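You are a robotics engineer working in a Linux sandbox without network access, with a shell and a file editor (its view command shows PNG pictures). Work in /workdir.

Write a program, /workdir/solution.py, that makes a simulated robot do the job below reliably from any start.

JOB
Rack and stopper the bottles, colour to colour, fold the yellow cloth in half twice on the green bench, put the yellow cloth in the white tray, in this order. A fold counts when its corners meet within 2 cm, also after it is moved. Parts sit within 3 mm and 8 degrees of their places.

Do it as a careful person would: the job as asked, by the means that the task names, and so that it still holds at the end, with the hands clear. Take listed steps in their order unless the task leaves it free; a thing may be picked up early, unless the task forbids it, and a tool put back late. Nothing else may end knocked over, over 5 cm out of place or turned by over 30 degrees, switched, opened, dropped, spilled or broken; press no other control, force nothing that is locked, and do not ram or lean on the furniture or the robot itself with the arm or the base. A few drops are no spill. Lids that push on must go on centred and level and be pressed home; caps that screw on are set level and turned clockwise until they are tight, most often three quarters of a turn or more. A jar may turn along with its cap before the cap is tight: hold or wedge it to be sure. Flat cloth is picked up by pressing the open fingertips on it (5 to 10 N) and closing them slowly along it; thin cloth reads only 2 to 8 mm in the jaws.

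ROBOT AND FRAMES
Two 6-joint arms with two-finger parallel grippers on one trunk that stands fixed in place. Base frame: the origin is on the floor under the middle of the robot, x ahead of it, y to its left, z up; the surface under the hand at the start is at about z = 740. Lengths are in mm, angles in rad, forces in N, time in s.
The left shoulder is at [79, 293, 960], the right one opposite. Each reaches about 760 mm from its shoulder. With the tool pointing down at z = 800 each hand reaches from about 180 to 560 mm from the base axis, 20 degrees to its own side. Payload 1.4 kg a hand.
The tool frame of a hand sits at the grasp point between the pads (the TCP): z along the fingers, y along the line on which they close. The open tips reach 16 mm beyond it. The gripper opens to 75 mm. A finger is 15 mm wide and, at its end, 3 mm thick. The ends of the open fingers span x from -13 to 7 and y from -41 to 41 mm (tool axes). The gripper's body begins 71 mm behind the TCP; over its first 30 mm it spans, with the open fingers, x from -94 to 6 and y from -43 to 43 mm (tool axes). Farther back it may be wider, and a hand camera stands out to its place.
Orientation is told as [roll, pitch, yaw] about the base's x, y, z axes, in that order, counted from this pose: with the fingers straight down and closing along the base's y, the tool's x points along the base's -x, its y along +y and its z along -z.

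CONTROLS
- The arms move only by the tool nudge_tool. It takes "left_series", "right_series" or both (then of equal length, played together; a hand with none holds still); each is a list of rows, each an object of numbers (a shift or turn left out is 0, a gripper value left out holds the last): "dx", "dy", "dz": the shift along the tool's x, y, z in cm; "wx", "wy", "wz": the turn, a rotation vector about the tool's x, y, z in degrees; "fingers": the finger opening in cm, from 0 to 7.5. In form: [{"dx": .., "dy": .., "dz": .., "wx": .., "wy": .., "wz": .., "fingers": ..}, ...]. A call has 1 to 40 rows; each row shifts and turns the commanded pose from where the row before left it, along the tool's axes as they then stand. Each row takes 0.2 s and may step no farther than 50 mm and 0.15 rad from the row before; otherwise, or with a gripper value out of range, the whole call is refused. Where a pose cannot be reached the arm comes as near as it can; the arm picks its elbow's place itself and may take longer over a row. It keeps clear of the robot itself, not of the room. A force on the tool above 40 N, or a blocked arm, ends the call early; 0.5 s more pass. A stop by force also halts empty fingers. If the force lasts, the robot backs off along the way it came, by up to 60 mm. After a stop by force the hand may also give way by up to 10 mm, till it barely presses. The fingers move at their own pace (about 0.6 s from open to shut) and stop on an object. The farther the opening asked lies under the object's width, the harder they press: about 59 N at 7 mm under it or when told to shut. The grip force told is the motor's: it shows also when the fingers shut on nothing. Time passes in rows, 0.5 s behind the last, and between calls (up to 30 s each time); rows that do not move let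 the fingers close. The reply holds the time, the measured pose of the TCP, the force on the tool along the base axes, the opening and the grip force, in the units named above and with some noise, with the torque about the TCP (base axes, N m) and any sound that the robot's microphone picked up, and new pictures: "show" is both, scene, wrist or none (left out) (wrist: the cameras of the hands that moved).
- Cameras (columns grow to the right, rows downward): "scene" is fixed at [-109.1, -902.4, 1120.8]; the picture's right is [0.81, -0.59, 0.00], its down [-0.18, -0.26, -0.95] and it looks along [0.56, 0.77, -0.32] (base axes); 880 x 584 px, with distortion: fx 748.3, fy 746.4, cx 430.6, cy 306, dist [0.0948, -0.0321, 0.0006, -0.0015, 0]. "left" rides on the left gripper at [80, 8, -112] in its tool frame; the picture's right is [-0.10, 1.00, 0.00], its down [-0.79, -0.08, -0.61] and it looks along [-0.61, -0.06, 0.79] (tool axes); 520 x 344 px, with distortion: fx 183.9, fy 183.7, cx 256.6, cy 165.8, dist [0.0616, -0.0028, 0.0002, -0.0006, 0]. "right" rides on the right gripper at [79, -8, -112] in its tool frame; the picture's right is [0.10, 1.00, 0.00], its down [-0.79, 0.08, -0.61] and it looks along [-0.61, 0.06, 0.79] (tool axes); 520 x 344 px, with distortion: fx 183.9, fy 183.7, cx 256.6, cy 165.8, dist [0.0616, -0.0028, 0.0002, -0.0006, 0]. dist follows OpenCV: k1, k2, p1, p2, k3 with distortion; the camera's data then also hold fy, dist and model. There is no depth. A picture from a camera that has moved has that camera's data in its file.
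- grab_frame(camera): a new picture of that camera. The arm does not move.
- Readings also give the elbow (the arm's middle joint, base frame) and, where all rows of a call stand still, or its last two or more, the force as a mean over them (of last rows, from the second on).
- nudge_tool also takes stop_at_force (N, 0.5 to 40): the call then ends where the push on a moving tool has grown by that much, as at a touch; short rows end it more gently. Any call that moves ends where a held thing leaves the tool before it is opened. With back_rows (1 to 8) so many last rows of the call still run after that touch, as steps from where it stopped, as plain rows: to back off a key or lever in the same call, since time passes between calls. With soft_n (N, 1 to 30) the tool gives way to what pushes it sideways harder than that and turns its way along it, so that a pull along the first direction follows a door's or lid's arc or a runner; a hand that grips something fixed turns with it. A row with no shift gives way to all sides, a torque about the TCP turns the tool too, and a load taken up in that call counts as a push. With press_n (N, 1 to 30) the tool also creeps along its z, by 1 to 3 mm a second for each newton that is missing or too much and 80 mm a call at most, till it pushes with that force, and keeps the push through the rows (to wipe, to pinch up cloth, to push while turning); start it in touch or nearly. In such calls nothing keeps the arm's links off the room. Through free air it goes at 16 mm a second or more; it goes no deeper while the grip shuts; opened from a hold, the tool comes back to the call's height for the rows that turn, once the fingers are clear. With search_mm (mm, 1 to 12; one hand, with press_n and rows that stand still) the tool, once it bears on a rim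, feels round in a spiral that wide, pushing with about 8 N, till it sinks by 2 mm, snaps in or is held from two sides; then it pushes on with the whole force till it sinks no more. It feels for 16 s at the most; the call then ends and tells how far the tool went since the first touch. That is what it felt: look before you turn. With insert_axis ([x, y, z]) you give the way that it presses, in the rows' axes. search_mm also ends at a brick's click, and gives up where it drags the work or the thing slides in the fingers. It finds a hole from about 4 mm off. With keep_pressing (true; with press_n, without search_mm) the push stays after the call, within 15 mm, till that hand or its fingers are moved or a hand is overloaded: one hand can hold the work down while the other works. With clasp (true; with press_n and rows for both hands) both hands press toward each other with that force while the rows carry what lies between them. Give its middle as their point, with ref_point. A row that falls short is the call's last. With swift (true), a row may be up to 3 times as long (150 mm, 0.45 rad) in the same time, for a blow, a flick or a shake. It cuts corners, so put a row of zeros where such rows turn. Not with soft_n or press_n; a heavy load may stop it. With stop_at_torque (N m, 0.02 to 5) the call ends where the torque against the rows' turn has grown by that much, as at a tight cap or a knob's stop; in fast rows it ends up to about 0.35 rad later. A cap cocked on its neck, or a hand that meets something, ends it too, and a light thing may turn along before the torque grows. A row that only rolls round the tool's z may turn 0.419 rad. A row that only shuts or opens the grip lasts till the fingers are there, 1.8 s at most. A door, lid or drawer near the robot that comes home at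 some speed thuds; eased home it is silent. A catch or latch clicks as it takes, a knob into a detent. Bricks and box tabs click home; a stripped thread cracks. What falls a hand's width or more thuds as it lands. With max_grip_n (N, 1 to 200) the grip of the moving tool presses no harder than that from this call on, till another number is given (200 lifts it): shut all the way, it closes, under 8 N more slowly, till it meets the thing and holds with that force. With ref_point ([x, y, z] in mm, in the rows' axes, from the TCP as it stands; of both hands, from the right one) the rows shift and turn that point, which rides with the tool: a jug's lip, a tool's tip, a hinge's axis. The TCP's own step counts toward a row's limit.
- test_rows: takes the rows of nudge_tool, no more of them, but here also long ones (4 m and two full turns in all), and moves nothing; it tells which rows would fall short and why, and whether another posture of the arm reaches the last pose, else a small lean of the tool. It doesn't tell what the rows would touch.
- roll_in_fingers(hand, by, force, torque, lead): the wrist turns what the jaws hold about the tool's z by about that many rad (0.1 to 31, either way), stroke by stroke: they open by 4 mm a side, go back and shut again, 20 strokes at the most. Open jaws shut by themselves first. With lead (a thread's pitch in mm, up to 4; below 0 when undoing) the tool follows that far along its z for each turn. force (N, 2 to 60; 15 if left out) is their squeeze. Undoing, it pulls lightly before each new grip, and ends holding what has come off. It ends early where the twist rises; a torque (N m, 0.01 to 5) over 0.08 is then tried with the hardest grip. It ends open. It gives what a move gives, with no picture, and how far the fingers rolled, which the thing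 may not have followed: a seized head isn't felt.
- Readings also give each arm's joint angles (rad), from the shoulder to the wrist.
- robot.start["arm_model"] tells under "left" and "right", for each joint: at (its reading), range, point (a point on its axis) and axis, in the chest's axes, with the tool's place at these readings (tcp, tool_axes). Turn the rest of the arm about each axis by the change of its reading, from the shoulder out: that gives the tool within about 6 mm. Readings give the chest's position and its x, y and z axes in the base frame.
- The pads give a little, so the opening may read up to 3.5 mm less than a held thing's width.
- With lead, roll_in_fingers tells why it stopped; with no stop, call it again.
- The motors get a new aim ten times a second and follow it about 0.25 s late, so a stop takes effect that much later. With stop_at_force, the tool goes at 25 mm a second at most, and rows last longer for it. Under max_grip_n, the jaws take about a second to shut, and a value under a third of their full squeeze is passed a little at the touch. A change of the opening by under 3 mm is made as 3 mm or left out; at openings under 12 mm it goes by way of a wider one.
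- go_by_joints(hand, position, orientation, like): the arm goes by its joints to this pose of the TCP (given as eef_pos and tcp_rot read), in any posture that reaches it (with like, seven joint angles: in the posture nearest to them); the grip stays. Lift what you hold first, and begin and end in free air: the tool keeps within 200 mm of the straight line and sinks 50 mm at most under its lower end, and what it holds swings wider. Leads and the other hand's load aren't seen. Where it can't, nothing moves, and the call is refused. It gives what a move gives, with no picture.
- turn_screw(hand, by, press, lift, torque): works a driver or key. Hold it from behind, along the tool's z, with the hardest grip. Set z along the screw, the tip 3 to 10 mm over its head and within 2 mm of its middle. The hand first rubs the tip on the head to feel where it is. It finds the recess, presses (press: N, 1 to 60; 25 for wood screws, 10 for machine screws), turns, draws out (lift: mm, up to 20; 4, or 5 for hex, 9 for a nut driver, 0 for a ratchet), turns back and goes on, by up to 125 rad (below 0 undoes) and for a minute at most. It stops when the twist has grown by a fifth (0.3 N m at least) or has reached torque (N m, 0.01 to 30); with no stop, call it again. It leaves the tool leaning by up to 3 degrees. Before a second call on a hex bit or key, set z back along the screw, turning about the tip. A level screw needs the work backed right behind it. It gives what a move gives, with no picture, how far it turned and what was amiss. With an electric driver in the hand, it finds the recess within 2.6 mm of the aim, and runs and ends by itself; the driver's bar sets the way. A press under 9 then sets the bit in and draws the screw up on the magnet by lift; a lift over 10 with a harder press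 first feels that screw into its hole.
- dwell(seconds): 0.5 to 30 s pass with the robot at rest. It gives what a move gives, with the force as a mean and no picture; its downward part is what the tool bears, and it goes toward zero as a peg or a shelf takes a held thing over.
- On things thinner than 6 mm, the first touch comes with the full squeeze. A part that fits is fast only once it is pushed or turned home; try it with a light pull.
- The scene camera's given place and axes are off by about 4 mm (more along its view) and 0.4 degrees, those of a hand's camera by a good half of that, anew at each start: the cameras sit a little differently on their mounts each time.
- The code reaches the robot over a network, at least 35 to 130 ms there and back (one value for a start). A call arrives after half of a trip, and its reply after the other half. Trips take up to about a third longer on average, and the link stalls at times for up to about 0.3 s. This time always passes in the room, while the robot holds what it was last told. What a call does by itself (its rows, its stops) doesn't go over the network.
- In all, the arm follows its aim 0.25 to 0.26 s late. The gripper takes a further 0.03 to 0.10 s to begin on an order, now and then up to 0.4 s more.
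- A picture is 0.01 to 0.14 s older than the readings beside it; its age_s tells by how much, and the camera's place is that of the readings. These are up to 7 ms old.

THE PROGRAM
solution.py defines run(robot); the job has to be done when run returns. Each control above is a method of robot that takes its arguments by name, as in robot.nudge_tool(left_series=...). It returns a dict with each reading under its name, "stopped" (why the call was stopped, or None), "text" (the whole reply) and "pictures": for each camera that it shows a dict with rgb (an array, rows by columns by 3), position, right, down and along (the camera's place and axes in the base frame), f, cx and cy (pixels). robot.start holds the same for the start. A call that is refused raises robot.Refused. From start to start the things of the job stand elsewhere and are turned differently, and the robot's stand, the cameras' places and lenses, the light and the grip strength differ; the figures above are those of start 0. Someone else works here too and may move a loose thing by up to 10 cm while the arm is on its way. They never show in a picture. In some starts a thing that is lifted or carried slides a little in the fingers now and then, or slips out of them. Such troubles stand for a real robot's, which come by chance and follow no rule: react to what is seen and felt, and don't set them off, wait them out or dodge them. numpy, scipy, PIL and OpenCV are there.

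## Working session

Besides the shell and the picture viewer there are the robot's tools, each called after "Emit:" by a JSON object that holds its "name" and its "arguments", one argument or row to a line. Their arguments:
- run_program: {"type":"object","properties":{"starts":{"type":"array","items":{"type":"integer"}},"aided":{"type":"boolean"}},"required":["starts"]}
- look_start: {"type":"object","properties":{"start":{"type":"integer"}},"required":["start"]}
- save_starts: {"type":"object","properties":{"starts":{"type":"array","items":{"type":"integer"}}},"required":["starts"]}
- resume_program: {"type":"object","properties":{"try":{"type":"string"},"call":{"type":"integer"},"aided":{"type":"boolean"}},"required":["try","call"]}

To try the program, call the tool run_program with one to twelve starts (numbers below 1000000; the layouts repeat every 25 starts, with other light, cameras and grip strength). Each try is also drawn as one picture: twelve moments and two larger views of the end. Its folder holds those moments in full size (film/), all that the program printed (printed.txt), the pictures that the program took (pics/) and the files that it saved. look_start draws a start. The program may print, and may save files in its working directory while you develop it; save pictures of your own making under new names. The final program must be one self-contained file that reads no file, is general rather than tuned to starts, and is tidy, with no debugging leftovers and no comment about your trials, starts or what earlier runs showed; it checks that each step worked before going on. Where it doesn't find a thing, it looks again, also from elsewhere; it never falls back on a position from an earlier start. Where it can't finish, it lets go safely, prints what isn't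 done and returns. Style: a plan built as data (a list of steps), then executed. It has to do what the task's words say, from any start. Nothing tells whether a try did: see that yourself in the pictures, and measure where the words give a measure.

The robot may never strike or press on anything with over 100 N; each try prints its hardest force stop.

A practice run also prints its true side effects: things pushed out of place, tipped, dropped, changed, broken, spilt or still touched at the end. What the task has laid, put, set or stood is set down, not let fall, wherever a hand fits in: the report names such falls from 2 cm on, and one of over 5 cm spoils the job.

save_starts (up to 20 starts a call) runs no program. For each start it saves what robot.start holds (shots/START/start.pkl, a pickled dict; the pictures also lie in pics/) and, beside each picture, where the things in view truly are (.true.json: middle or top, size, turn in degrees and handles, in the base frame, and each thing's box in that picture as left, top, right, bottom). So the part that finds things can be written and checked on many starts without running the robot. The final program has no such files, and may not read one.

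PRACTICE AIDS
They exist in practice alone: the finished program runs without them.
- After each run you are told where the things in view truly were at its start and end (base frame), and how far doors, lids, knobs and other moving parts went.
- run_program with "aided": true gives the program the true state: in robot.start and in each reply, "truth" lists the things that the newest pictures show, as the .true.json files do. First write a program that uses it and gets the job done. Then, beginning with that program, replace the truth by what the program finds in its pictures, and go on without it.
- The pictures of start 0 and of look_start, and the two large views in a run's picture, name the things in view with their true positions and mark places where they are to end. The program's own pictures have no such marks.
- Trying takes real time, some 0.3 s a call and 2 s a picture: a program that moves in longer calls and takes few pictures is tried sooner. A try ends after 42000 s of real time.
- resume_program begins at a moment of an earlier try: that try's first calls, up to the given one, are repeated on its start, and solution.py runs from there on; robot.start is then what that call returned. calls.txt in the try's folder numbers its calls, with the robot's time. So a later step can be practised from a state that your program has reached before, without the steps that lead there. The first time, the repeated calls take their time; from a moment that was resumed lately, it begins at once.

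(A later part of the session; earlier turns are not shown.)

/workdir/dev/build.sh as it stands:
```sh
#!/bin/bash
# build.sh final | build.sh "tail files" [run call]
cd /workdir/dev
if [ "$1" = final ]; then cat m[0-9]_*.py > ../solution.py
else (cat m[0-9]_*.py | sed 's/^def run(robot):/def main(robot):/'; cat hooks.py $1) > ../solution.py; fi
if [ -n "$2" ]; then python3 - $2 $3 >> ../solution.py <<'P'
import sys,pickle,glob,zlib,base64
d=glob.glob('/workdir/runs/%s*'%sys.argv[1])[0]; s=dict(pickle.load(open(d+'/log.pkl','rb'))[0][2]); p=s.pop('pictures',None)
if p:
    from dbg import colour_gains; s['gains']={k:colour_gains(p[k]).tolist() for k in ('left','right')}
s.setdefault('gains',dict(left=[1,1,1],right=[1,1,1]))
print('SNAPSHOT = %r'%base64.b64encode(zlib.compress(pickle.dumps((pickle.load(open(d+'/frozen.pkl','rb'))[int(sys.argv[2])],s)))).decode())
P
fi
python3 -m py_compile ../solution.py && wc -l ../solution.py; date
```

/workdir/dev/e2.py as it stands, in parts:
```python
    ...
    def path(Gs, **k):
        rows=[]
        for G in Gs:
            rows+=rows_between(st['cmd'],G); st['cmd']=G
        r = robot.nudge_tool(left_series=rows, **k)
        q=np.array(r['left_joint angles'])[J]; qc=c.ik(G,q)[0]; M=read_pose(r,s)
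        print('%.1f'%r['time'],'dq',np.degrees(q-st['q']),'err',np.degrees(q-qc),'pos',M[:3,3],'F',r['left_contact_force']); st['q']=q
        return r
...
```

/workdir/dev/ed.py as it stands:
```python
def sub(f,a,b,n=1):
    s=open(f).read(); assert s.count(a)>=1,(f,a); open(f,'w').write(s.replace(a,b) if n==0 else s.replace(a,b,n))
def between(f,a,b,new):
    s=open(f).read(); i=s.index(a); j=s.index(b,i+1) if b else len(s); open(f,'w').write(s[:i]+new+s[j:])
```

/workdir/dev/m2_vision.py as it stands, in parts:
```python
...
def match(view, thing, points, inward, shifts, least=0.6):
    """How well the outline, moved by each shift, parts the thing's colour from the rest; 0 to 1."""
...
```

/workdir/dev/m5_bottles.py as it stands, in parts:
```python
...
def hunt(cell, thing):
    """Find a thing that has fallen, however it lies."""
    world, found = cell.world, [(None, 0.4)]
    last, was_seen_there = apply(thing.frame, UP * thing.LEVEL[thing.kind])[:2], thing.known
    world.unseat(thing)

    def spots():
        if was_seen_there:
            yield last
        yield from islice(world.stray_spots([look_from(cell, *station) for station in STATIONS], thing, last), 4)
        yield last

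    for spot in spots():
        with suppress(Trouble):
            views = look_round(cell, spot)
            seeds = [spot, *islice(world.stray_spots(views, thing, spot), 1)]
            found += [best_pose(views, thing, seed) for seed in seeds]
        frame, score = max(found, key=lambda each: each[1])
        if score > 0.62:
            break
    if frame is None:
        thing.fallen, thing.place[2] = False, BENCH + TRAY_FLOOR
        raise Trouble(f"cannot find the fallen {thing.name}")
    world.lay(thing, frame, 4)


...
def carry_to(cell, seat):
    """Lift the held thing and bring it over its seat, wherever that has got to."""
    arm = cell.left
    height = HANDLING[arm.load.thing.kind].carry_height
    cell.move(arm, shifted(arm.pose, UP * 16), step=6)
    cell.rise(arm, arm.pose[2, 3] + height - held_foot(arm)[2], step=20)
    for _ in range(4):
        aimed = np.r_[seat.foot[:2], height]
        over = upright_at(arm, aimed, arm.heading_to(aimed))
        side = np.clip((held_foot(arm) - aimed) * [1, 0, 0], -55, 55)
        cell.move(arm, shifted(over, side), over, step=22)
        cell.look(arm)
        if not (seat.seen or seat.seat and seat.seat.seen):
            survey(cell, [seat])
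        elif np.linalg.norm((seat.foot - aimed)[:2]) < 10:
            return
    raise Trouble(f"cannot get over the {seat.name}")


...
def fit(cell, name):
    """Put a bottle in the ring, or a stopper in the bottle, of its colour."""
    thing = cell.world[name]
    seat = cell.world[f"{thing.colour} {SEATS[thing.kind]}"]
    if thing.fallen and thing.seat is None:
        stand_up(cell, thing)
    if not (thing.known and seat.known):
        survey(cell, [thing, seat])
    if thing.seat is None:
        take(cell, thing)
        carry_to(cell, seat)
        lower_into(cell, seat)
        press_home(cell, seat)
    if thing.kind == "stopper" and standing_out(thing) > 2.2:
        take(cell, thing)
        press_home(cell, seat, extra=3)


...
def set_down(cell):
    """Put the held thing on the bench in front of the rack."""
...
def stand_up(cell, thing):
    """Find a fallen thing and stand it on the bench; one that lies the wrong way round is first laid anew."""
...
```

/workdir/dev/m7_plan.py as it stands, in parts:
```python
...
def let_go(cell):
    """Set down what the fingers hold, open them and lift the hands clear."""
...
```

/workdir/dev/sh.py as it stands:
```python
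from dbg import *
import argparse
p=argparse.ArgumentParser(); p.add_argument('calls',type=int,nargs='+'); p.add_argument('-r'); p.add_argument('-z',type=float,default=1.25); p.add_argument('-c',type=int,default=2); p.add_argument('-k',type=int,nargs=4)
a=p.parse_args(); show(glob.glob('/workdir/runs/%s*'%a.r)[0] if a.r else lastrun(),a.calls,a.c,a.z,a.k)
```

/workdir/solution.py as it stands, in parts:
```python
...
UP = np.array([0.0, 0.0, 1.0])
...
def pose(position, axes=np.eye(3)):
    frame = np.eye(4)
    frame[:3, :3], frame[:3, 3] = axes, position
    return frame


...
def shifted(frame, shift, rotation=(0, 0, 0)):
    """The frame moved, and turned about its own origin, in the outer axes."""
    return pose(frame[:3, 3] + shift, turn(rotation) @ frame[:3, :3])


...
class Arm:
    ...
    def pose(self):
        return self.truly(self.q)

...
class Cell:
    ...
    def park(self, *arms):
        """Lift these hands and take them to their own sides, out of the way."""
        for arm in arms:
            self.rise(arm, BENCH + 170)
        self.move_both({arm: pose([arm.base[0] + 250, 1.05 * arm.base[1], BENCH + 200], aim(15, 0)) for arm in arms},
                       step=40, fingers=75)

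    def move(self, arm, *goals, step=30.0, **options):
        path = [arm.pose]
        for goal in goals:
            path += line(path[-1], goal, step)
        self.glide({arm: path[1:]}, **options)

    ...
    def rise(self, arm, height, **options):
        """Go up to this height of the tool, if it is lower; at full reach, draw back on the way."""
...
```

```bash
cd /workdir/dev; python3 sh.py 16 19 22 24 -r 136_start305 -z 1.5 | cut -c1-250 | tail -20; python3 - <<'E'
import pickle,numpy as np
np.set_printoptions(precision=2,suppress=True,linewidth=200)
L=pickle.load(open('/workdir/runs/136_start305/log.pkl','rb'))
for e in L:
    if e[0]=='send' and 9<=e[1]<=25:
        r=e[2]; print(e[1], np.array(r['left_joint angles']), np.array(r['left_eef_pos']), e[3]['left'][0][:3,3], e[3]['left'][1][:3,3])
E
```

```text
9 [-0.31  0.03  0.    2.02  0.61  1.59 -0.01] [387.1 408.2 932.2] [389.89 400.94 924.22] [385.86 408.04 933.73]
10 [-0.17  0.97  0.    0.79  1.04  1.34 -0.79] [594.9 381.5 883.7] [598.36 378.48 878.4 ] [597.51 378.51 883.21]
11 [-0.17  0.97  0.    0.79  1.04  1.34 -0.79] [595.  381.4 883.9] [598.47 378.39 878.6 ] [597.51 378.51 883.21]
12 [-0.13  1.14  0.    0.61  1.03  1.34 -0.76] [622.2 364.8 846.1] [622.16 362.87 836.62] [620.82 361.52 841.39]
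13 [-0.13  1.14  0.    0.62  1.03  1.34 -0.76] [621.2 364.5 845.1] [621.12 362.56 835.76] [620.82 361.52 841.39]
14 [-0.13  1.22  0.    0.7   0.9   1.34 -0.76] [622.3 365.1 785.1] [617.17 363.   775.62] [623.41 362.43 780.41]
15 [-0.13  1.22  0.    0.7   0.9   1.34 -0.77] [622.3 365.6 785.4] [617.16 363.48 775.92] [622.43 364.54 784.33]
16 [-0.13  1.22  0.    0.7   0.9   1.34 -0.77] [622.3 365.6 785.5] [617.16 363.48 776.02] [622.43 364.54 784.33]
17 [-0.13  1.24  0.    0.63  0.94  1.34 -0.77] [627.8 364.7 793.3] [624.   362.51 784.51] [629.49 362.37 792.09]
18 [-0.13  1.23  0.    0.64  0.94  1.34 -0.77] [626.3 365.6 793.2] [622.53 363.36 784.49] [627.87 364.13 792.52]
19 [-0.13  1.23  0.    0.64  0.94  1.34 -0.77] [627.1 365.4 793.6] [623.3  363.17 784.86] [627.87 364.13 792.52]
20 [-0.13  1.27  0.    0.58  0.96  1.34 -0.77] [629.5 365.2 788.6] [621.58 363.25 779.05] [632.62 363.12 797.75]
21 [-0.13  1.26  0.    0.6   0.96  1.34 -0.77] [626.9 365.4 788.5] [619.24 363.42 779.08] [629.48 364.61 787.8 ]
22 [-0.13  1.26  0.    0.59  0.96  1.34 -0.77] [630.3 365.7 792.5] [622.45 363.81 782.78] [629.48 364.61 787.8 ]
23 [-0.13  1.29  0.    0.54  0.98  1.34 -0.77] [631.5 365.8 790.2] [618.98 366.78 780.86] [629.48 364.61 787.8 ]
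24 [-0.13  1.28  0.    0.54  0.98  1.34 -0.77] [631.5 365.8 790.2] [618.98 366.78 780.86] [629.48 364.61 787.8 ]
25 [-0.13  0.96  0.    0.82  0.94  1.33 -0.77] [614.8 362.4 885.8] [595.48 370.99 874.89] [617.37 363.61 893.02]
```

View /workdir/pics/a.png

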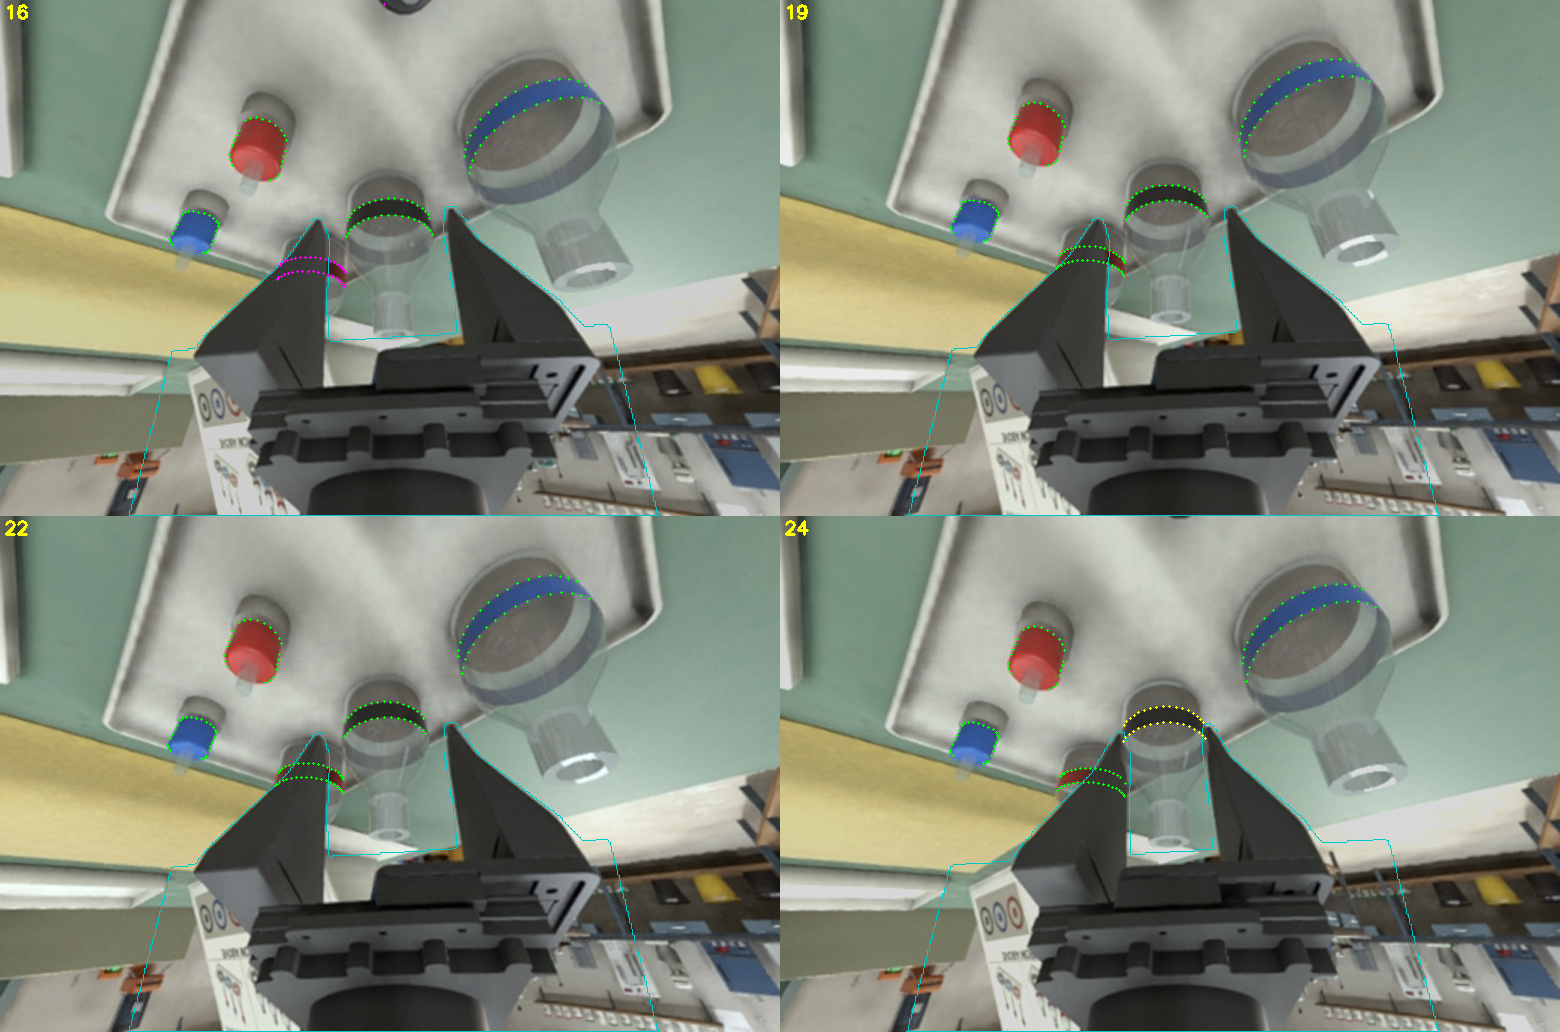

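```bash
cd /workdir/dev; python3 - <<'E'
import pickle,numpy as np,glob,re
np.set_printoptions(precision=2,suppress=True,linewidth=200)
rows=[]
for d in sorted(glob.glob('/workdir/runs/13[05]_*')):
    L=pickle.load(open(d+'/log.pkl','rb')); S={e[1]:e[2] for e in L if e[0]=='send'}
    txt=open(d+'/printed.txt').read().split('\n')
    out=[]
    for i,l in enumerate(txt):
        m=re.match(r'#(\d+) \S+ grip<take',l)
        if m:
            n=int(m.group(1)); q=S[n]['left_joint angles'][3]; ql=min(S[k]['left_joint angles'][3] for k in range(n,n+4))
            c=[x for x in txt[i:i+8] if 'corr' in x][0]; c=np.array(re.search(r'corr \[([^\]]*)\]',c).group(1).split(),float)
            out.append('%.2f/%.2f c%.0f'%(q,ql,np.linalg.norm(c)))
    print(d[-12:],' | '.join(out))
E
```

```text
130_start150 0.73/0.60 c0 | 0.82/0.65 c0 | 0.82/0.61 c1 | 0.91/0.84 c0 | 1.02/0.71 c0 | 1.03/0.71 c0
130_start164 0.68/0.67 c0
130_start176 1.03/0.91 c0 | 0.92/0.78 c0 | 0.99/0.87 c0 | 0.84/0.72 c0 | 1.05/0.76 c0 | 0.81/0.69 c0
130_start177 0.79/0.63 c0 | 0.91/0.77 c0 | 0.83/0.68 c0 | 0.88/0.78 c0 | 0.99/0.67 c0 | 0.88/0.80 c0
130_start178 0.92/0.83 c0 | 1.03/0.93 c0 | 1.04/0.90 c0 | 1.06/0.75 c0 | 0.99/0.64 c0 | 0.94/0.83 c0
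130_start179 0.79/0.59 c0 | 0.81/0.59 c0 | 0.99/0.84 c0 | 1.08/0.77 c0 | 0.89/0.80 c0 | 0.90/0.80 c0
130_start180 0.70/0.62 c1 | 1.03/0.91 c0 | 1.16/1.00 c0 | 0.98/0.86 c1 | 1.04/0.93 c0 | 0.87/0.73 c0
130_start181 0.83/0.66 c0 | 0.78/0.55 c0 | 0.91/0.75 c0 | 0.95/0.61 c0 | 0.92/0.59 c0 | 0.92/0.83 c0
130_start182 0.90/0.76 c0 | 0.99/0.87 c0 | 0.98/0.84 c0 | 1.02/0.70 c1 | 0.84/0.71 c0 | 0.86/0.76 c0
130_start184 0.84/0.70 c0 | 0.81/0.64 c0 | 0.87/0.69 c0 | 0.92/0.81 c0 | 0.86/0.74 c0 | 0.99/0.63 c0
130_start185 0.85/0.69 c0 | 0.87/0.72 c0 | 0.89/0.73 c0 | 0.90/0.79 c0 | 1.03/0.71 c0 | 0.97/0.60 c0
130_start186 0.90/0.77 c0 | 0.85/0.65 c0 | 0.95/0.83 c0 | 0.97/0.60 c0 | 1.03/0.69 c0 | 0.81/0.70 c0
135_start275 0.77/0.68 c0 | 1.01/0.90 c0 | 0.80/0.67 c0 | 0.85/0.76 c0 | 1.00/0.68 c0 | 0.96/0.60 c0
135_start276 0.92/0.79 c0 | 0.94/0.80 c1 | 1.02/0.89 c0 | 0.80/0.67 c0 | 1.03/0.71 c0 | 0.72/0.60 c0
135_start277 0.76/0.59 c0 | 0.94/0.83 c0 | 0.75/0.51 c0 | 0.86/0.81 c0 | 1.01/0.74 c0 | 0.84/0.75 c0
135_start278 0.90/0.79 c0 | 1.00/0.87 c0 | 1.03/0.93 c0 | 1.01/0.72 c0 | 1.00/0.68 c0 | 0.96/0.65 c0
135_start279 0.78/0.60 c0 | 0.93/0.78 c0 | 1.04/0.93 c0 | 1.05/0.75 c0 | 0.95/0.56 c0 | 0.87/0.78 c0
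135_start280 0.72/0.67 c1 | 0.94/0.82 c0 | 1.04/0.91 c0 | 0.93/0.80 c0 | 1.00/0.83 c0
135_start281 0.81/0.66 c0 | 0.83/0.68 c0 | 0.90/0.75 c0 | 0.91/0.73 c0 | 2.07/2.00 c0 | 2.14/2.05 c0 | 0.98/0.62 c2 | 0.93/0.80 c0 | 0.92/0.82 c0
135_start282 0.78/0.58 c0 | 0.94/0.85 c0 | 0.99/0.89 c0 | 1.01/0.70 c0 | 0.80/0.67 c0 | 0.79/0.70 c0
135_start283 0.81/0.66 c0 | 0.90/0.74 c0 | 0.90/0.76 c0 | 0.93/0.82 c0 | 0.94/0.59 c0 | 0.77/0.67 c0
135_start284 0.86/0.72 c0 | 0.95/0.80 c0 | 0.90/0.78 c1 | 0.93/0.56 c0 | 1.03/0.72 c0 | 0.93/0.54 c0
135_start285 0.88/0.72 c0 | 0.82/0.62 c0 | 0.89/0.72 c0 | 0.95/0.57 c0 | 1.04/0.71 c0 | 1.00/0.69 c0
135_start289 0.88/0.80 c0 | 0.94/0.77 c0 | 0.95/0.82 c0 | 1.00/0.65 c0 | 0.88/0.78 c0 | 0.90/0.78 c0
```

```bash
cd /workdir/dev; python3 - <<'E'
from ed import *
sub('m5_bottles.py','''    cell.move(arm, shifted(arm.pose, UP * 16), step=6)
''','''    cell.rise(arm, arm.pose[2, 3] + 16, step=6)
''',0)
sub('m5_bottles.py','''    if thing.fallen and thing.seat is None:
        stand_up(cell, thing)
''','''    if thing.held:
        set_down(cell)
    if thing.fallen and thing.seat is None:
        stand_up(cell, thing)
''')
sub('m7_plan.py','''    with suppress(Trouble):
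        cell.park(cell.left, cell.right)
''','''    with suppress(Trouble):
        let_go(cell)
        cell.park(cell.left, cell.right)
''')
E
./build.sh final; cd ..; python3 - <<'E'
import ast,re,collections
src=open('solution.py').read(); T=ast.parse(src)
names=collections.Counter(re.findall(r'[A-Za-z_][A-Za-z_0-9]*',src))
defs=set()
for n in ast.walk(T):
    if isinstance(n,(ast.FunctionDef,ast.ClassDef)): defs.add(n.name)
    if isinstance(n,ast.Name) and isinstance(n.ctx,ast.Store): defs.add(n.id)
    if isinstance(n,ast.Attribute) and isinstance(n.ctx,ast.Store): defs.add(n.attr)
    if isinstance(n,(ast.Import,ast.ImportFrom)): defs|={a.asname or a.name for a in n.names}
print('once:',[d for d in defs if names[d]<2])
for f in ast.walk(T):
    if isinstance(f,ast.FunctionDef):
        st={n.id for n in ast.walk(f) if isinstance(n,ast.Name) and isinstance(n.ctx,ast.Store)}|{a.arg for a in f.args.args}
        ld={n.id for n in ast.walk(f) if isinstance(n,ast.Name) and isinstance(n.ctx,ast.Load)}
        if st-ld-{'_','self'}: print(f.name,st-ld-{'_','self'})
attrs_st={n.attr for n in ast.walk(T) if isinstance(n,ast.Attribute) and isinstance(n.ctx,ast.Store)}
attrs_ld={n.attr for n in ast.walk(T) if isinstance(n,ast.Attribute) and isinstance(n.ctx,ast.Load)}
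print('attrs never read',attrs_st-attrs_ld)
print(max(map(len,src.split('\n'))), re.findall(r'open\(|pickle|truth|print\(',src))
print([l.strip() for l in src.split('\n') if '#' in l and '-----' not in l])
E
```

```text
1933 ../solution.py
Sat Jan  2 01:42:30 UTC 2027
once: ['run', '__getitem__']
attrs never read set()
120 ['print(', 'print(']
["# The readings are nearly right in position in the middle of the reach, whatever the joints' offsets.", "# The camera tells distance poorly; the rim's height tells it better.", '# The hanging ends skim the bench, the stiff first crease last, until they all trail; then the hand comes down.', '# The cloth never hangs free, which would let its inner layers sag; it trails into line with the tray.']
```

Emit:
{"name": "run_program", "arguments": {
  "starts": [15,16,17,18,19,20,21,22,23,24],
  "aided": false
}}

```text
start 15: the program ran to its end; ended at 607 s after 355 calls; force stops 0; side effects: none; picture: runs/137_start15/film.png
truly, at the start (base frame, mm): bottle rack middle [436.0, 166.0, 753.0], turned -90.0 degrees; red density bottle middle [628.0, 80.0, 783.0], turned -88.0 degrees; red stopper middle [556.0, 150.0, 765.0], turned -88.0 degrees; blue density bottle middle [623.0, 224.0, 783.0], turned -88.0 degrees; blue stopper middle [558.0, 78.0, 765.0], turned -88.0 degrees; black density bottle middle [626.0, 152.0, 783.0], turned -88.0 degrees; black stopper middle [553.0, 222.0, 765.0], turned -88.0 degrees; yellow cloth middle [514.0, -160.0, 741.0], its own corners [[367.0, -326.0, 741.0], [664.0, -329.0, 742.0], [662.0, 10.0, 741.0], [364.0, 6.0, 746.0]], 100% lying open; green bench top [520.0, -160.0, 740.0], turned -90.0 degrees; cloth tray top [510.0, -490.0, 744.0], turned -90.0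 degrees
truly, at the end (base frame, mm): bottle rack middle [436.0, 166.0, 753.0], turned -90.0 degrees; red density bottle middle [441.0, 238.0, 789.0], turned -47.0 degrees; red stopper middle [441.0, 237.0, 835.0], turned -81.0 degrees; blue density bottle middle [442.0, 165.0, 789.0], turned -70.0 degrees; blue stopper middle [442.0, 165.0, 835.0], turned -84.0 degrees; black density bottle middle [441.0, 95.0, 789.0], turned -102.0 degrees; black stopper middle [440.0, 95.0, 835.0], turned -62.0 degrees; yellow cloth middle [524.0, -499.0, 748.0], its own corners [[608.0, -435.0, 746.0], [610.0, -437.0, 745.0], [611.0, -436.0, 749.0], [605.0, -434.0, 748.0]], 26% lying open; green bench top [520.0, -160.0, 740.0], turned -90.0 degrees; cloth tray top [510.0, -490.0, 744.0], turned -90.0 degrees; white tray middle [510.0, -490.0, 752.0], turned -90.0 degrees; bottle tray middle [593.0, 151.0, 748.0], turned -88.0 degrees
truly, parts that move: chest of test sheets this monday drawer slides from 0 (shut) to 260 (open) mm: 0 at the start, 0 to 0 on the way, 0 at the end; chest of test sheets this tuesday drawer slides from 0 (shut) to 260 (open) mm: 0 at the start, 0 to 0 on the way, 0 at the end
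The job is done.

start 16: the program ran to its end; ended at 757 s after 449 calls; force stops 0; side effects: none; picture: runs/137_start16/film.png
truly, at the start (base frame, mm): bottle rack middle [440.0, 260.0, 753.0], turned -90.0 degrees; red density bottle middle [628.0, 177.0, 783.0], turned -91.0 degrees; red stopper middle [559.0, 249.0, 765.0], turned -91.0 degrees; blue density bottle middle [630.0, 320.0, 783.0], turned -91.0 degrees; blue stopper middle [558.0, 177.0, 765.0], turned -91.0 degrees; black density bottle middle [629.0, 249.0, 783.0], turned -91.0 degrees; black stopper middle [560.0, 321.0, 765.0], turned -91.0 degrees; yellow cloth middle [514.0, -60.0, 741.0], its own corners [[367.0, -226.0, 741.0], [664.0, -229.0, 742.0], [662.0, 110.0, 741.0], [364.0, 106.0, 746.0]], 100% lying open; green bench top [520.0, -60.0, 740.0], turned -90.0 degrees; cloth tray top [510.0, -390.0, 744.0], turned -90.0 degrees; white tray middle [510.0, -390.0, 752.0], turned -90.0 degrees
truly, at the end (base frame, mm): bottle rack middle [441.0, 260.0, 753.0], turned -90.0 degrees; red density bottle middle [445.0, 332.0, 789.0], turned -118.0 degrees; red stopper middle [445.0, 331.0, 835.0], turned -80.0 degrees; blue density bottle middle [446.0, 260.0, 789.0], turned -54.0 degrees; blue stopper middle [446.0, 260.0, 835.0], turned -84.0 degrees; black density bottle middle [445.0, 187.0, 789.0], turned -101.0 degrees; black stopper middle [445.0, 187.0, 835.0], turned -125.0 degrees; yellow cloth middle [506.0, -405.0, 750.0], its own corners [[594.0, -332.0, 747.0], [596.0, -337.0, 745.0], [577.0, -329.0, 747.0], [530.0, -314.0, 747.0]], 28% lying open; green bench top [520.0, -60.0, 740.0], turned -90.0 degrees; cloth tray top [510.0, -390.0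, 744.0], turned -90.0 degrees; white tray middle [510.0, -390.0, 752.0], turned -90.0 degrees; bottle tray middle [599.0, 249.0, 748.0], turned -91.0 degrees
truly, parts that move: chest of test sheets this monday drawer slides from 0 (shut) to 260 (open) mm: 0 at the start, 0 to 0 on the way, 0 at the end; chest of test sheets this tuesday drawer slides from 0 (shut) to 260 (open) mm: 0 at the start, 0 to 0 on the way, 0 at the end
Trying to fold the cloth in half again: the fingers got hold of the upper layer only.
Trying to fold the cloth in half again: the cloth does not lie folded in four.
Trying to fold the cloth in half again: the fingers got hold of the upper layer only.
Trying to fold the cloth in half again: the cloth does not lie folded in four.
Trying to fold the cloth in half again: the fingers got hold of the upper layer only.
Trying to fold the cloth in half again: the cloth does not lie folded in four.
The job is done.

start 17: the program ran to its end; ended at 660 s after 403 calls; force stops 0; side effects: none; picture: runs/137_start17/film.png
truly, at the start (base frame, mm): bottle rack middle [440.0, 260.0, 753.0], turned -90.0 degrees; red density bottle middle [639.0, 195.0, 783.0], turned -92.0 degrees; red stopper middle [572.0, 270.0, 765.0], turned -92.0 degrees; blue density bottle middle [644.0, 339.0, 783.0], turned -92.0 degrees; blue stopper middle [569.0, 198.0, 765.0], turned -92.0 degrees; black density bottle middle [642.0, 267.0, 783.0], turned -92.0 degrees; black stopper middle [574.0, 342.0, 765.0], turned -92.0 degrees; yellow cloth middle [514.0, -60.0, 741.0], its own corners [[367.0, -226.0, 741.0], [664.0, -229.0, 742.0], [662.0, 110.0, 741.0], [364.0, 106.0, 746.0]], 100% lying open; green bench top [520.0,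 -60.0, 740.0], turned -90.0 degrees; cloth tray top [510.0, -390.0, 744.0], turned -90.0 degrees; white tray middle [510.0, -390.0, 752.0], turned -90.0 degrees
truly, at the end (base frame, mm): bottle rack middle [440.0, 260.0, 753.0], turned -90.0 degrees; red density bottle middle [445.0, 332.0, 789.0], turned -32.0 degrees; red stopper middle [444.0, 331.0, 835.0], turned -83.0 degrees; blue density bottle middle [445.0, 261.0, 789.0], turned -56.0 degrees; blue stopper middle [445.0, 261.0, 835.0], turned -86.0 degrees; black density bottle middle [445.0, 188.0, 789.0], turned -104.0 degrees; black stopper middle [444.0, 188.0, 835.0], turned -98.0 degrees; yellow cloth middle [512.0, -393.0, 748.0], its own corners [[583.0, -316.0, 746.0], [586.0, -317.0, 745.0], [591.0, -318.0, 748.0], [587.0, -318.0, 747.0]], 26% lying open; green bench top [520.0, -60.0, 740.0], turned -90.0 degrees; cloth tray top [510.0, -390.0, 744.0], turned -90.0 degrees; white tray middle [510.0, -390.0, 752.0], turned -90.0 degrees; bottle tray middle [610.0, 267.0, 748.0], turned -92.0 degrees
truly, parts that move: chest of test sheets this monday drawer slides from 0 (shut) to 260 (open) mm: 0 at the start, 0 to 0 on the way, 0 at the end; chest of test sheets this tuesday drawer slides from 0 (shut) to 260 (open) mm: 0 at the start, 0 to 0 on the way, 0 at the end
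The job is done.

start 18: the program ran to its end; ended at 619 s after 359 calls; force stops 0; side effects: none; picture: runs/137_start18/film.png
truly, at the start (base frame, mm): bottle rack middle [440.0, 260.0, 753.0], turned -90.0 degrees; red density bottle middle [637.0, 190.0, 783.0], turned -90.0 degrees; red stopper middle [567.0, 262.0, 765.0], turned -90.0 degrees; blue density bottle middle [637.0, 334.0, 783.0], turned -90.0 degrees; blue stopper middle [567.0, 190.0, 765.0], turned -90.0 degrees; black density bottle middle [637.0, 262.0, 783.0], turned -90.0 degrees; black stopper middle [567.0, 334.0, 765.0], turned -90.0 degrees; yellow cloth middle [514.0, -60.0, 741.0], its own corners [[367.0, -226.0, 741.0], [664.0, -229.0, 742.0], [662.0, 110.0, 741.0], [364.0, 106.0, 746.0]], 100% lying open; green bench top [520.0, -60.0, 740.0], turned -90.0 degrees; cloth tray top [510.0, -390.0, 744.0], turned -90.0 degrees
truly, at the end (base frame, mm): bottle rack middle [440.0, 260.0, 753.0], turned -90.0 degrees; black density bottle middle [445.0, 188.0, 789.0], turned -101.0 degrees; yellow cloth middle [514.0, -394.0, 748.0], its own corners [[581.0, -313.0, 746.0], [586.0, -315.0, 745.0], [585.0, -312.0, 749.0], [582.0, -312.0, 747.0]], 27% lying open; green bench top [520.0, -60.0, 740.0], turned -90.0 degrees; cloth tray top [510.0, -390.0, 744.0], turned -90.0 degrees; white tray middle [510.0, -390.0, 752.0], turned -90.0 degrees; bottle tray middle [607.0, 270.0, 748.0], turned -91.0 degrees
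Trying to rack the red bottle: the red bottle has moved.
Trying to rack the red bottle: the red bottle is not in its place yet.
Trying to stopper the black bottle: the left arm cannot reach [573. 331. 798.].
Trying to stopper the black bottle: the black stopper is not in its place yet.
The job is done.

start 19: the program ran to its end; ended at 905 s after 448 calls; force stops 0; side effects: none; picture: runs/137_start19/film.png
truly, at the start (base frame, mm): bottle rack middle [440.0, 360.0, 753.0], turned -90.0 degrees; red density bottle middle [633.0, 286.0, 783.0], turned -87.0 degrees; red stopper middle [559.0, 355.0, 765.0], turned -87.0 degrees; blue density bottle middle [626.0, 430.0, 783.0], turned -87.0 degrees; blue stopper middle [563.0, 283.0, 765.0], turned -87.0 degrees; black density bottle middle [629.0, 358.0, 783.0], turned -87.0 degrees; black stopper middle [556.0, 427.0, 765.0], turned -87.0 degrees; yellow cloth middle [514.0, 40.0, 741.0], its own corners [[367.0, -126.0, 741.0], [664.0, -129.0, 742.0], [662.0, 210.0, 741.0], [364.0, 206.0, 746.0]], 100% lying open; green bench top [520.0, 40.0, 740.0], turned -90.0 degrees; cloth tray top [510.0, -290.0, 744.0], turned -90.0 degrees; white tray middle [510.0, -290.0, 752.0], turned -90.0 degrees
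truly, at the end (base frame, mm): bottle rack middle [441.0, 360.0, 753.0], turned -90.0 degrees; red density bottle middle [446.0, 431.0, 789.0], turned -113.0 degrees; red stopper middle [446.0, 432.0, 835.0], turned -74.0 degrees; blue density bottle middle [447.0, 360.0, 789.0], turned -46.0 degrees; blue stopper middle [446.0, 359.0, 835.0], turned -76.0 degrees; black density bottle middle [446.0, 287.0, 789.0], turned -101.0 degrees; black stopper middle [446.0, 287.0, 835.0], turned -103.0 degrees; yellow cloth middle [515.0, -296.0, 748.0], its own corners [[585.0, -218.0, 746.0], [589.0, -220.0, 745.0], [590.0, -218.0, 749.0], [588.0, -219.0, 747.0]], 27% lying open; green bench top [520.0, 40.0, 740.0], turned -90.0 degrees; cloth tray top [510.0, -290.0, 744.0], turned -90.0 degrees; white tray middle [510.0, -290.0, 752.0], turned -90.0 degrees; bottle tray middle [599.0, 356.0, 748.0], turned -87.0 degrees
truly, parts that move: chest of test sheets this monday drawer slides from 0 (shut) to 260 (open) mm: 0 at the start, 0 to 0 on the way, 0 at the end; chest of test sheets this tuesday drawer slides from 0 (shut) to 260 (open) mm: 0 at the start, 0 to 0 on the way, 0 at the end
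Trying to rack the black bottle: stopped in row 5 (left hand): the held thing left the tool; the commanded pose is now the measured one.
Trying to rack the black bottle: the black bottle is not in its place yet.
The job is done.

start 20: the program ran to its end; ended at 542 s after 319 calls; force stops 0; side effects: none; picture: runs/137_start20/film.png
truly, at the start (base frame, mm): bottle rack middle [440.0, 260.0, 753.0], turned -90.0 degrees; red density bottle middle [641.0, 178.0, 783.0], turned -88.0 degrees; red stopper middle [568.0, 247.0, 765.0], turned -88.0 degrees; blue density bottle middle [634.0, 322.0, 783.0], turned -88.0 degrees; blue stopper middle [571.0, 175.0, 765.0], turned -88.0 degrees; black density bottle middle [638.0, 250.0, 783.0], turned -88.0 degrees; black stopper middle [565.0, 319.0, 765.0], turned -88.0 degrees; yellow cloth middle [514.0, -60.0, 741.0], its own corners [[367.0, -226.0, 741.0], [664.0, -229.0, 742.0], [662.0, 110.0, 741.0], [364.0, 106.0, 746.0]], 100% lying open; green bench top [520.0, -60.0, 740.0], turned -90.0 degrees; cloth tray top [510.0, -390.0, 744.0], turned -90.0 degrees; white tray middle [510.0, -390.0, 752.0], turned -90.0 degrees
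truly, at the end (base frame, mm): bottle rack middle [440.0, 260.0, 753.0], turned -90.0 degrees; red density bottle middle [446.0, 331.0, 789.0], turned -26.0 degrees; red stopper middle [446.0, 331.0, 835.0], turned -77.0 degrees; blue density bottle middle [446.0, 259.0, 789.0], turned -66.0 degrees; blue stopper middle [445.0, 259.0, 835.0], turned -80.0 degrees; black density bottle middle [445.0, 188.0, 789.0], turned -98.0 degrees; black stopper middle [444.0, 187.0, 835.0], turned -121.0 degrees; yellow cloth middle [512.0, -394.0, 748.0], its own corners [[582.0, -316.0, 746.0], [586.0, -317.0, 745.0], [587.0, -315.0, 749.0], [585.0, -316.0, 747.0]], 26% lying open; green bench top [520.0, -60.0, 740.0], turned -90.0 degrees; cloth tray top [510.0, -390.0, 744.0], turned -90.0 degrees; white tray middle [510.0, -390.0, 752.0], turned -90.0 degrees; bottle tray middle [608.0, 248.0, 748.0], turned -87.0 degrees
truly, parts that move: chest of test sheets this monday drawer slides from 0 (shut) to 260 (open) mm: 0 at the start, 0 to 0 on the way, 0 at the end; chest of test sheets this tuesday drawer slides from 0 (shut) to 260 (open) mm: 0 at the start, 0 to 0 on the way, 0 at the end
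The job is done.

start 21: the program ran to its end; ended at 665 s after 383 calls; force stops 0; side effects: none; picture: runs/137_start21/film.png
truly, at the start (base frame, mm): bottle rack middle [440.0, 260.0, 753.0], turned -90.0 degrees; red density bottle middle [633.0, 180.0, 783.0], turned -94.0 degrees; red stopper middle [568.0, 257.0, 765.0], turned -94.0 degrees; blue density bottle middle [644.0, 324.0, 783.0], turned -94.0 degrees; blue stopper middle [563.0, 186.0, 765.0], turned -94.0 degrees; black density bottle middle [638.0, 252.0, 783.0], turned -94.0 degrees; black stopper middle [574.0, 329.0, 765.0], turned -94.0 degrees; yellow cloth middle [514.0, -60.0, 741.0], its own corners [[367.0, -226.0, 741.0], [664.0, -229.0, 742.0], [662.0, 110.0, 741.0], [364.0, 106.0, 746.0]], 100% lying open; green bench top [520.0, -60.0, 740.0], turned -90.0 degrees; cloth tray top [510.0, -390.0, 744.0], turned -90.0 degrees
truly, at the end (base frame, mm): bottle rack middle [440.0, 260.0, 753.0], turned -90.0 degrees; red density bottle middle [445.0, 332.0, 789.0], turned -32.0 degrees; red stopper middle [445.0, 331.0, 835.0], turned -84.0 degrees; blue density bottle middle [444.0, 260.0, 789.0], turned -58.0 degrees; blue stopper middle [444.0, 260.0, 836.0], turned -88.0 degrees; black density bottle middle [445.0, 188.0, 789.0], turned -57.0 degrees; black stopper middle [445.0, 188.0, 835.0], turned -129.0 degrees; yellow cloth middle [515.0, -397.0, 748.0], its own corners [[577.0, -316.0, 747.0], [584.0, -320.0, 745.0], [594.0, -321.0, 749.0], [587.0, -315.0, 747.0]], 27% lying open; green bench top [520.0, -60.0, 740.0], turned -90.0 degrees; cloth tray top [510.0, -390.0, 744.0], turned -90.0 degrees; white tray middle [510.0, -390.0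, 752.0], turned -90.0 degrees; bottle tray middle [608.0, 255.0, 748.0], turned -95.0 degrees
Trying to rack the black bottle: the black bottle sticks in its ring.
Trying to rack the black bottle: the black bottle is not in its place yet.
The job is done.

start 22: the program ran to its end; ended at 569 s after 321 calls; force stops 0; side effects: none; picture: runs/137_start22/film.png
truly, at the start (base frame, mm): bottle rack middle [440.0, 210.0, 753.0], turned -90.0 degrees; red density bottle middle [620.0, 138.0, 783.0], turned -90.0 degrees; red stopper middle [550.0, 210.0, 765.0], turned -90.0 degrees; blue density bottle middle [620.0, 282.0, 783.0], turned -90.0 degrees; blue stopper middle [550.0, 138.0, 765.0], turned -90.0 degrees; black density bottle middle [620.0, 210.0, 783.0], turned -90.0 degrees; black stopper middle [550.0, 282.0, 765.0], turned -90.0 degrees; yellow cloth middle [514.0, -110.0, 741.0], its own corners [[367.0, -276.0, 741.0], [664.0, -279.0, 742.0], [662.0, 60.0, 741.0], [364.0, 56.0, 746.0]], 100% lying open; green bench top [520.0, -110.0, 740.0], turned -90.0 degrees; cloth tray top [510.0, -440.0, 744.0], turned -90.0 degrees; white tray middle [510.0, -440.0, 752.0], turned -90.0 degrees
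truly, at the end (base frame, mm): bottle rack middle [440.0, 210.0, 753.0], turned -90.0 degrees; red density bottle middle [444.0, 282.0, 789.0], turned -31.0 degrees; blue density bottle middle [444.0, 210.0, 789.0], turned -87.0 degrees; black density bottle middle [444.0, 138.0, 789.0], turned -104.0 degrees; black stopper middle [443.0, 138.0, 835.0], turned -96.0 degrees; yellow cloth middle [506.0, -442.0, 748.0], its own corners [[578.0, -365.0, 746.0], [582.0, -367.0, 745.0], [584.0, -368.0, 749.0], [577.0, -365.0, 748.0]], 26% lying open; green bench top [520.0, -110.0, 740.0], turned -90.0 degrees; cloth tray top [510.0, -440.0, 744.0], turned -90.0 degrees; white tray middle [510.0, -440.0, 752.0], turned -90.0 degrees; bottle tray middle [588.0, 210.0, 748.0], turned -90.0 degrees
The job is done.

start 23: the program ran to its end; ended at 564 s after 333 calls; force stops 0; side effects: none; picture: runs/137_start23/film.png
truly, at the start (base frame, mm): bottle rack middle [440.0, 310.0, 753.0], turned -90.0 degrees; red density bottle middle [633.0, 227.0, 783.0], turned -87.0 degrees; red stopper middle [559.0, 295.0, 765.0], turned -87.0 degrees; blue density bottle middle [624.0, 371.0, 783.0], turned -87.0 degrees; blue stopper middle [563.0, 223.0, 765.0], turned -87.0 degrees; black density bottle middle [629.0, 299.0, 783.0], turned -87.0 degrees; black stopper middle [554.0, 367.0, 765.0], turned -87.0 degrees; yellow cloth middle [514.0, -10.0, 741.0], its own corners [[367.0, -176.0, 741.0], [664.0, -179.0, 742.0], [662.0, 160.0, 741.0], [364.0, 156.0, 746.0]], 100% lying open; green bench top [520.0, -10.0, 740.0], turned -90.0 degrees; cloth tray top [510.0, -340.0, 744.0], turned -90.0 degrees; white tray middle [510.0, -340.0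, 752.0], turned -90.0 degrees
truly, at the end (base frame, mm): bottle rack middle [440.0, 310.0, 753.0], turned -90.0 degrees; blue density bottle middle [444.0, 310.0, 789.0], turned -63.0 degrees; black density bottle middle [445.0, 238.0, 789.0], turned -96.0 degrees; yellow cloth middle [511.0, -343.0, 748.0], its own corners [[583.0, -267.0, 746.0], [587.0, -269.0, 745.0], [591.0, -269.0, 749.0], [588.0, -269.0, 747.0]], 26% lying open; green bench top [520.0, -10.0, 740.0], turned -90.0 degrees; cloth tray top [510.0, -340.0, 744.0], turned -90.0 degrees; white tray middle [510.0, -340.0, 752.0], turned -90.0 degrees; bottle tray middle [600.0, 298.0, 748.0], turned -87.0 degrees
truly, parts that move: chest of test sheets this monday drawer slides from 0 (shut) to 260 (open) mm: 0 at the start, 0 to 0 on the way, 0 at the end
The job is done.

start 24: the program ran to its end; ended at 538 s after 302 calls; force stops 0; side effects: none; picture: runs/137_start24/film.png
truly, at the start (base frame, mm): bottle rack middle [440.0, 260.0, 753.0], turned -90.0 degrees; red density bottle middle [630.0, 179.0, 783.0], turned -95.0 degrees; red stopper middle [567.0, 257.0, 765.0], turned -95.0 degrees; blue density bottle middle [643.0, 322.0, 783.0], turned -95.0 degrees; blue stopper middle [561.0, 185.0, 765.0], turned -95.0 degrees; black density bottle middle [637.0, 251.0, 783.0], turned -95.0 degrees; black stopper middle [574.0, 329.0, 765.0], turned -95.0 degrees; yellow cloth middle [514.0, -60.0, 741.0], its own corners [[367.0, -226.0, 741.0], [664.0, -229.0, 742.0], [662.0, 110.0, 741.0], [364.0, 106.0, 746.0]], 100% lying open; green bench top [520.0, -60.0, 740.0], turned -90.0 degrees; cloth tray top [510.0, -390.0, 744.0], turned -90.0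 degrees; white tray middle [510.0, -390.0, 752.0], turned -90.0 degrees
truly, at the end (base frame, mm): bottle rack middle [440.0, 260.0, 753.0], turned -90.0 degrees; red density bottle middle [445.0, 332.0, 789.0], turned -34.0 degrees; red stopper middle [445.0, 332.0, 835.0], turned -85.0 degrees; blue density bottle middle [445.0, 259.0, 789.0], turned -57.0 degrees; black density bottle middle [445.0, 187.0, 789.0], turned -106.0 degrees; black stopper middle [445.0, 187.0, 835.0], turned -130.0 degrees; yellow cloth middle [512.0, -392.0, 748.0], its own corners [[582.0, -312.0, 746.0], [585.0, -313.0, 745.0], [582.0, -311.0, 749.0], [580.0, -311.0, 748.0]], 25% lying open; green bench top [520.0, -60.0, 740.0], turned -90.0 degrees; cloth tray top [510.0, -390.0, 744.0], turned -90.0 degrees; white tray middle [510.0, -390.0, 752.0], turned -90.0 degrees; bottle tray middle [606.0, 253.0, 748.0], turned -95.0 degrees
truly, parts that move: chest of test sheets this monday drawer slides from 0 (shut) to 260 (open) mm: 0 at the start, 0 to 0 on the way, 0 at the end; chest of test sheets this tuesday drawer slides from 0 (shut) to 260 (open) mm: 0 at the start, 0 to 0 on the way, 0 at the end
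The job is done.
```

```bash
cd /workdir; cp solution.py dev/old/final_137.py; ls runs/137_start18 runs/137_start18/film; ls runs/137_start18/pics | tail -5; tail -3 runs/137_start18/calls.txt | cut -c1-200
```

```text
runs/137_start18:
calls.txt
film
film.png
pics
printed.txt
solution.py

runs/137_start18/film:
00_0s.png
01_26s.png
02_54s.png
03_92s.png
04_116s.png
05_149s.png
06_189s.png
07_235s.png
08_291s.png
09_406s.png
10_503s.png
11_619s.png
383_right.png
385_right.json
385_right.png
405_right.json
405_right.png
357 616.4 s nudge_tool
358 617.2 s nudge_tool
359 619.5 s nudge_tool
```

View /workdir/runs/137_start18/film.png

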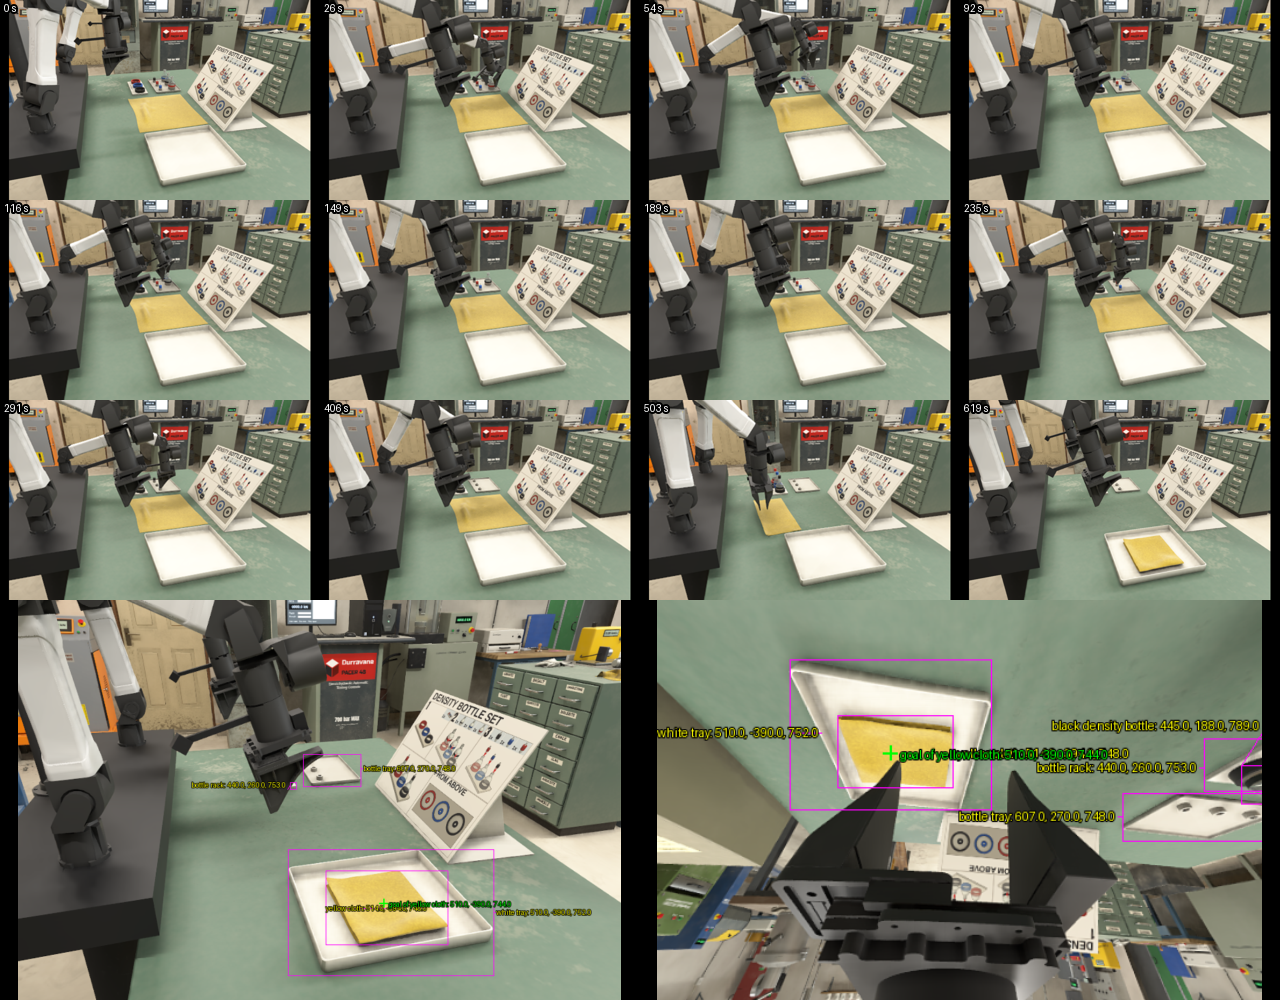

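```bash
cd /workdir; python3 - <<'E'
import glob,json,cv2,numpy as np,os
ims=[]
for s,ry in ((18,260),(22,210),(23,310),(24,260)):
    fs=sorted(glob.glob('runs/137_start%d/pics/*_left.json'%s))
    rows=[]
    for f in fs:
        j=json.load(open(f)); p=np.array(j['position']); a=np.array(j['along']); r=np.array(j['right']); d=np.array(j['down'])
        ok=True
        for dy in (-72,0,72):
            v=np.array([445,ry+dy,835])-p; z=v@a
            ok&= z>20 and abs(v@r/z)<1.25 and -0.85<v@d/z<0.25
        rows.append((f,ok))
    good=[f for f,ok in rows if ok]
    print(s,[os.path.basename(f) for f in good[-3:]],os.path.basename(fs[-1]))
    for f in good[-2:]:
        I=cv2.resize(cv2.imread(f[:-5]+'.png'),None,fx=1.4,fy=1.4,interpolation=cv2.INTER_CUBIC); cv2.putText(I,'%d %s'%(s,os.path.basename(f)),(5,20),0,0.6,(0,255,255),2); ims.append(I[:330])
cv2.imwrite('pics/a.png',np.vstack([np.hstack(ims[k:k+2]) for k in range(0,len(ims),2)]))
E
```

```text
18 ['278_left.json', '281_left.json', '289_left.json'] 348_left.json
22 ['241_left.json', '245_left.json', '248_left.json'] 305_left.json
23 ['253_left.json', '256_left.json', '264_left.json'] 317_left.json
24 ['230_left.json', '233_left.json', '241_left.json'] 288_left.json
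```

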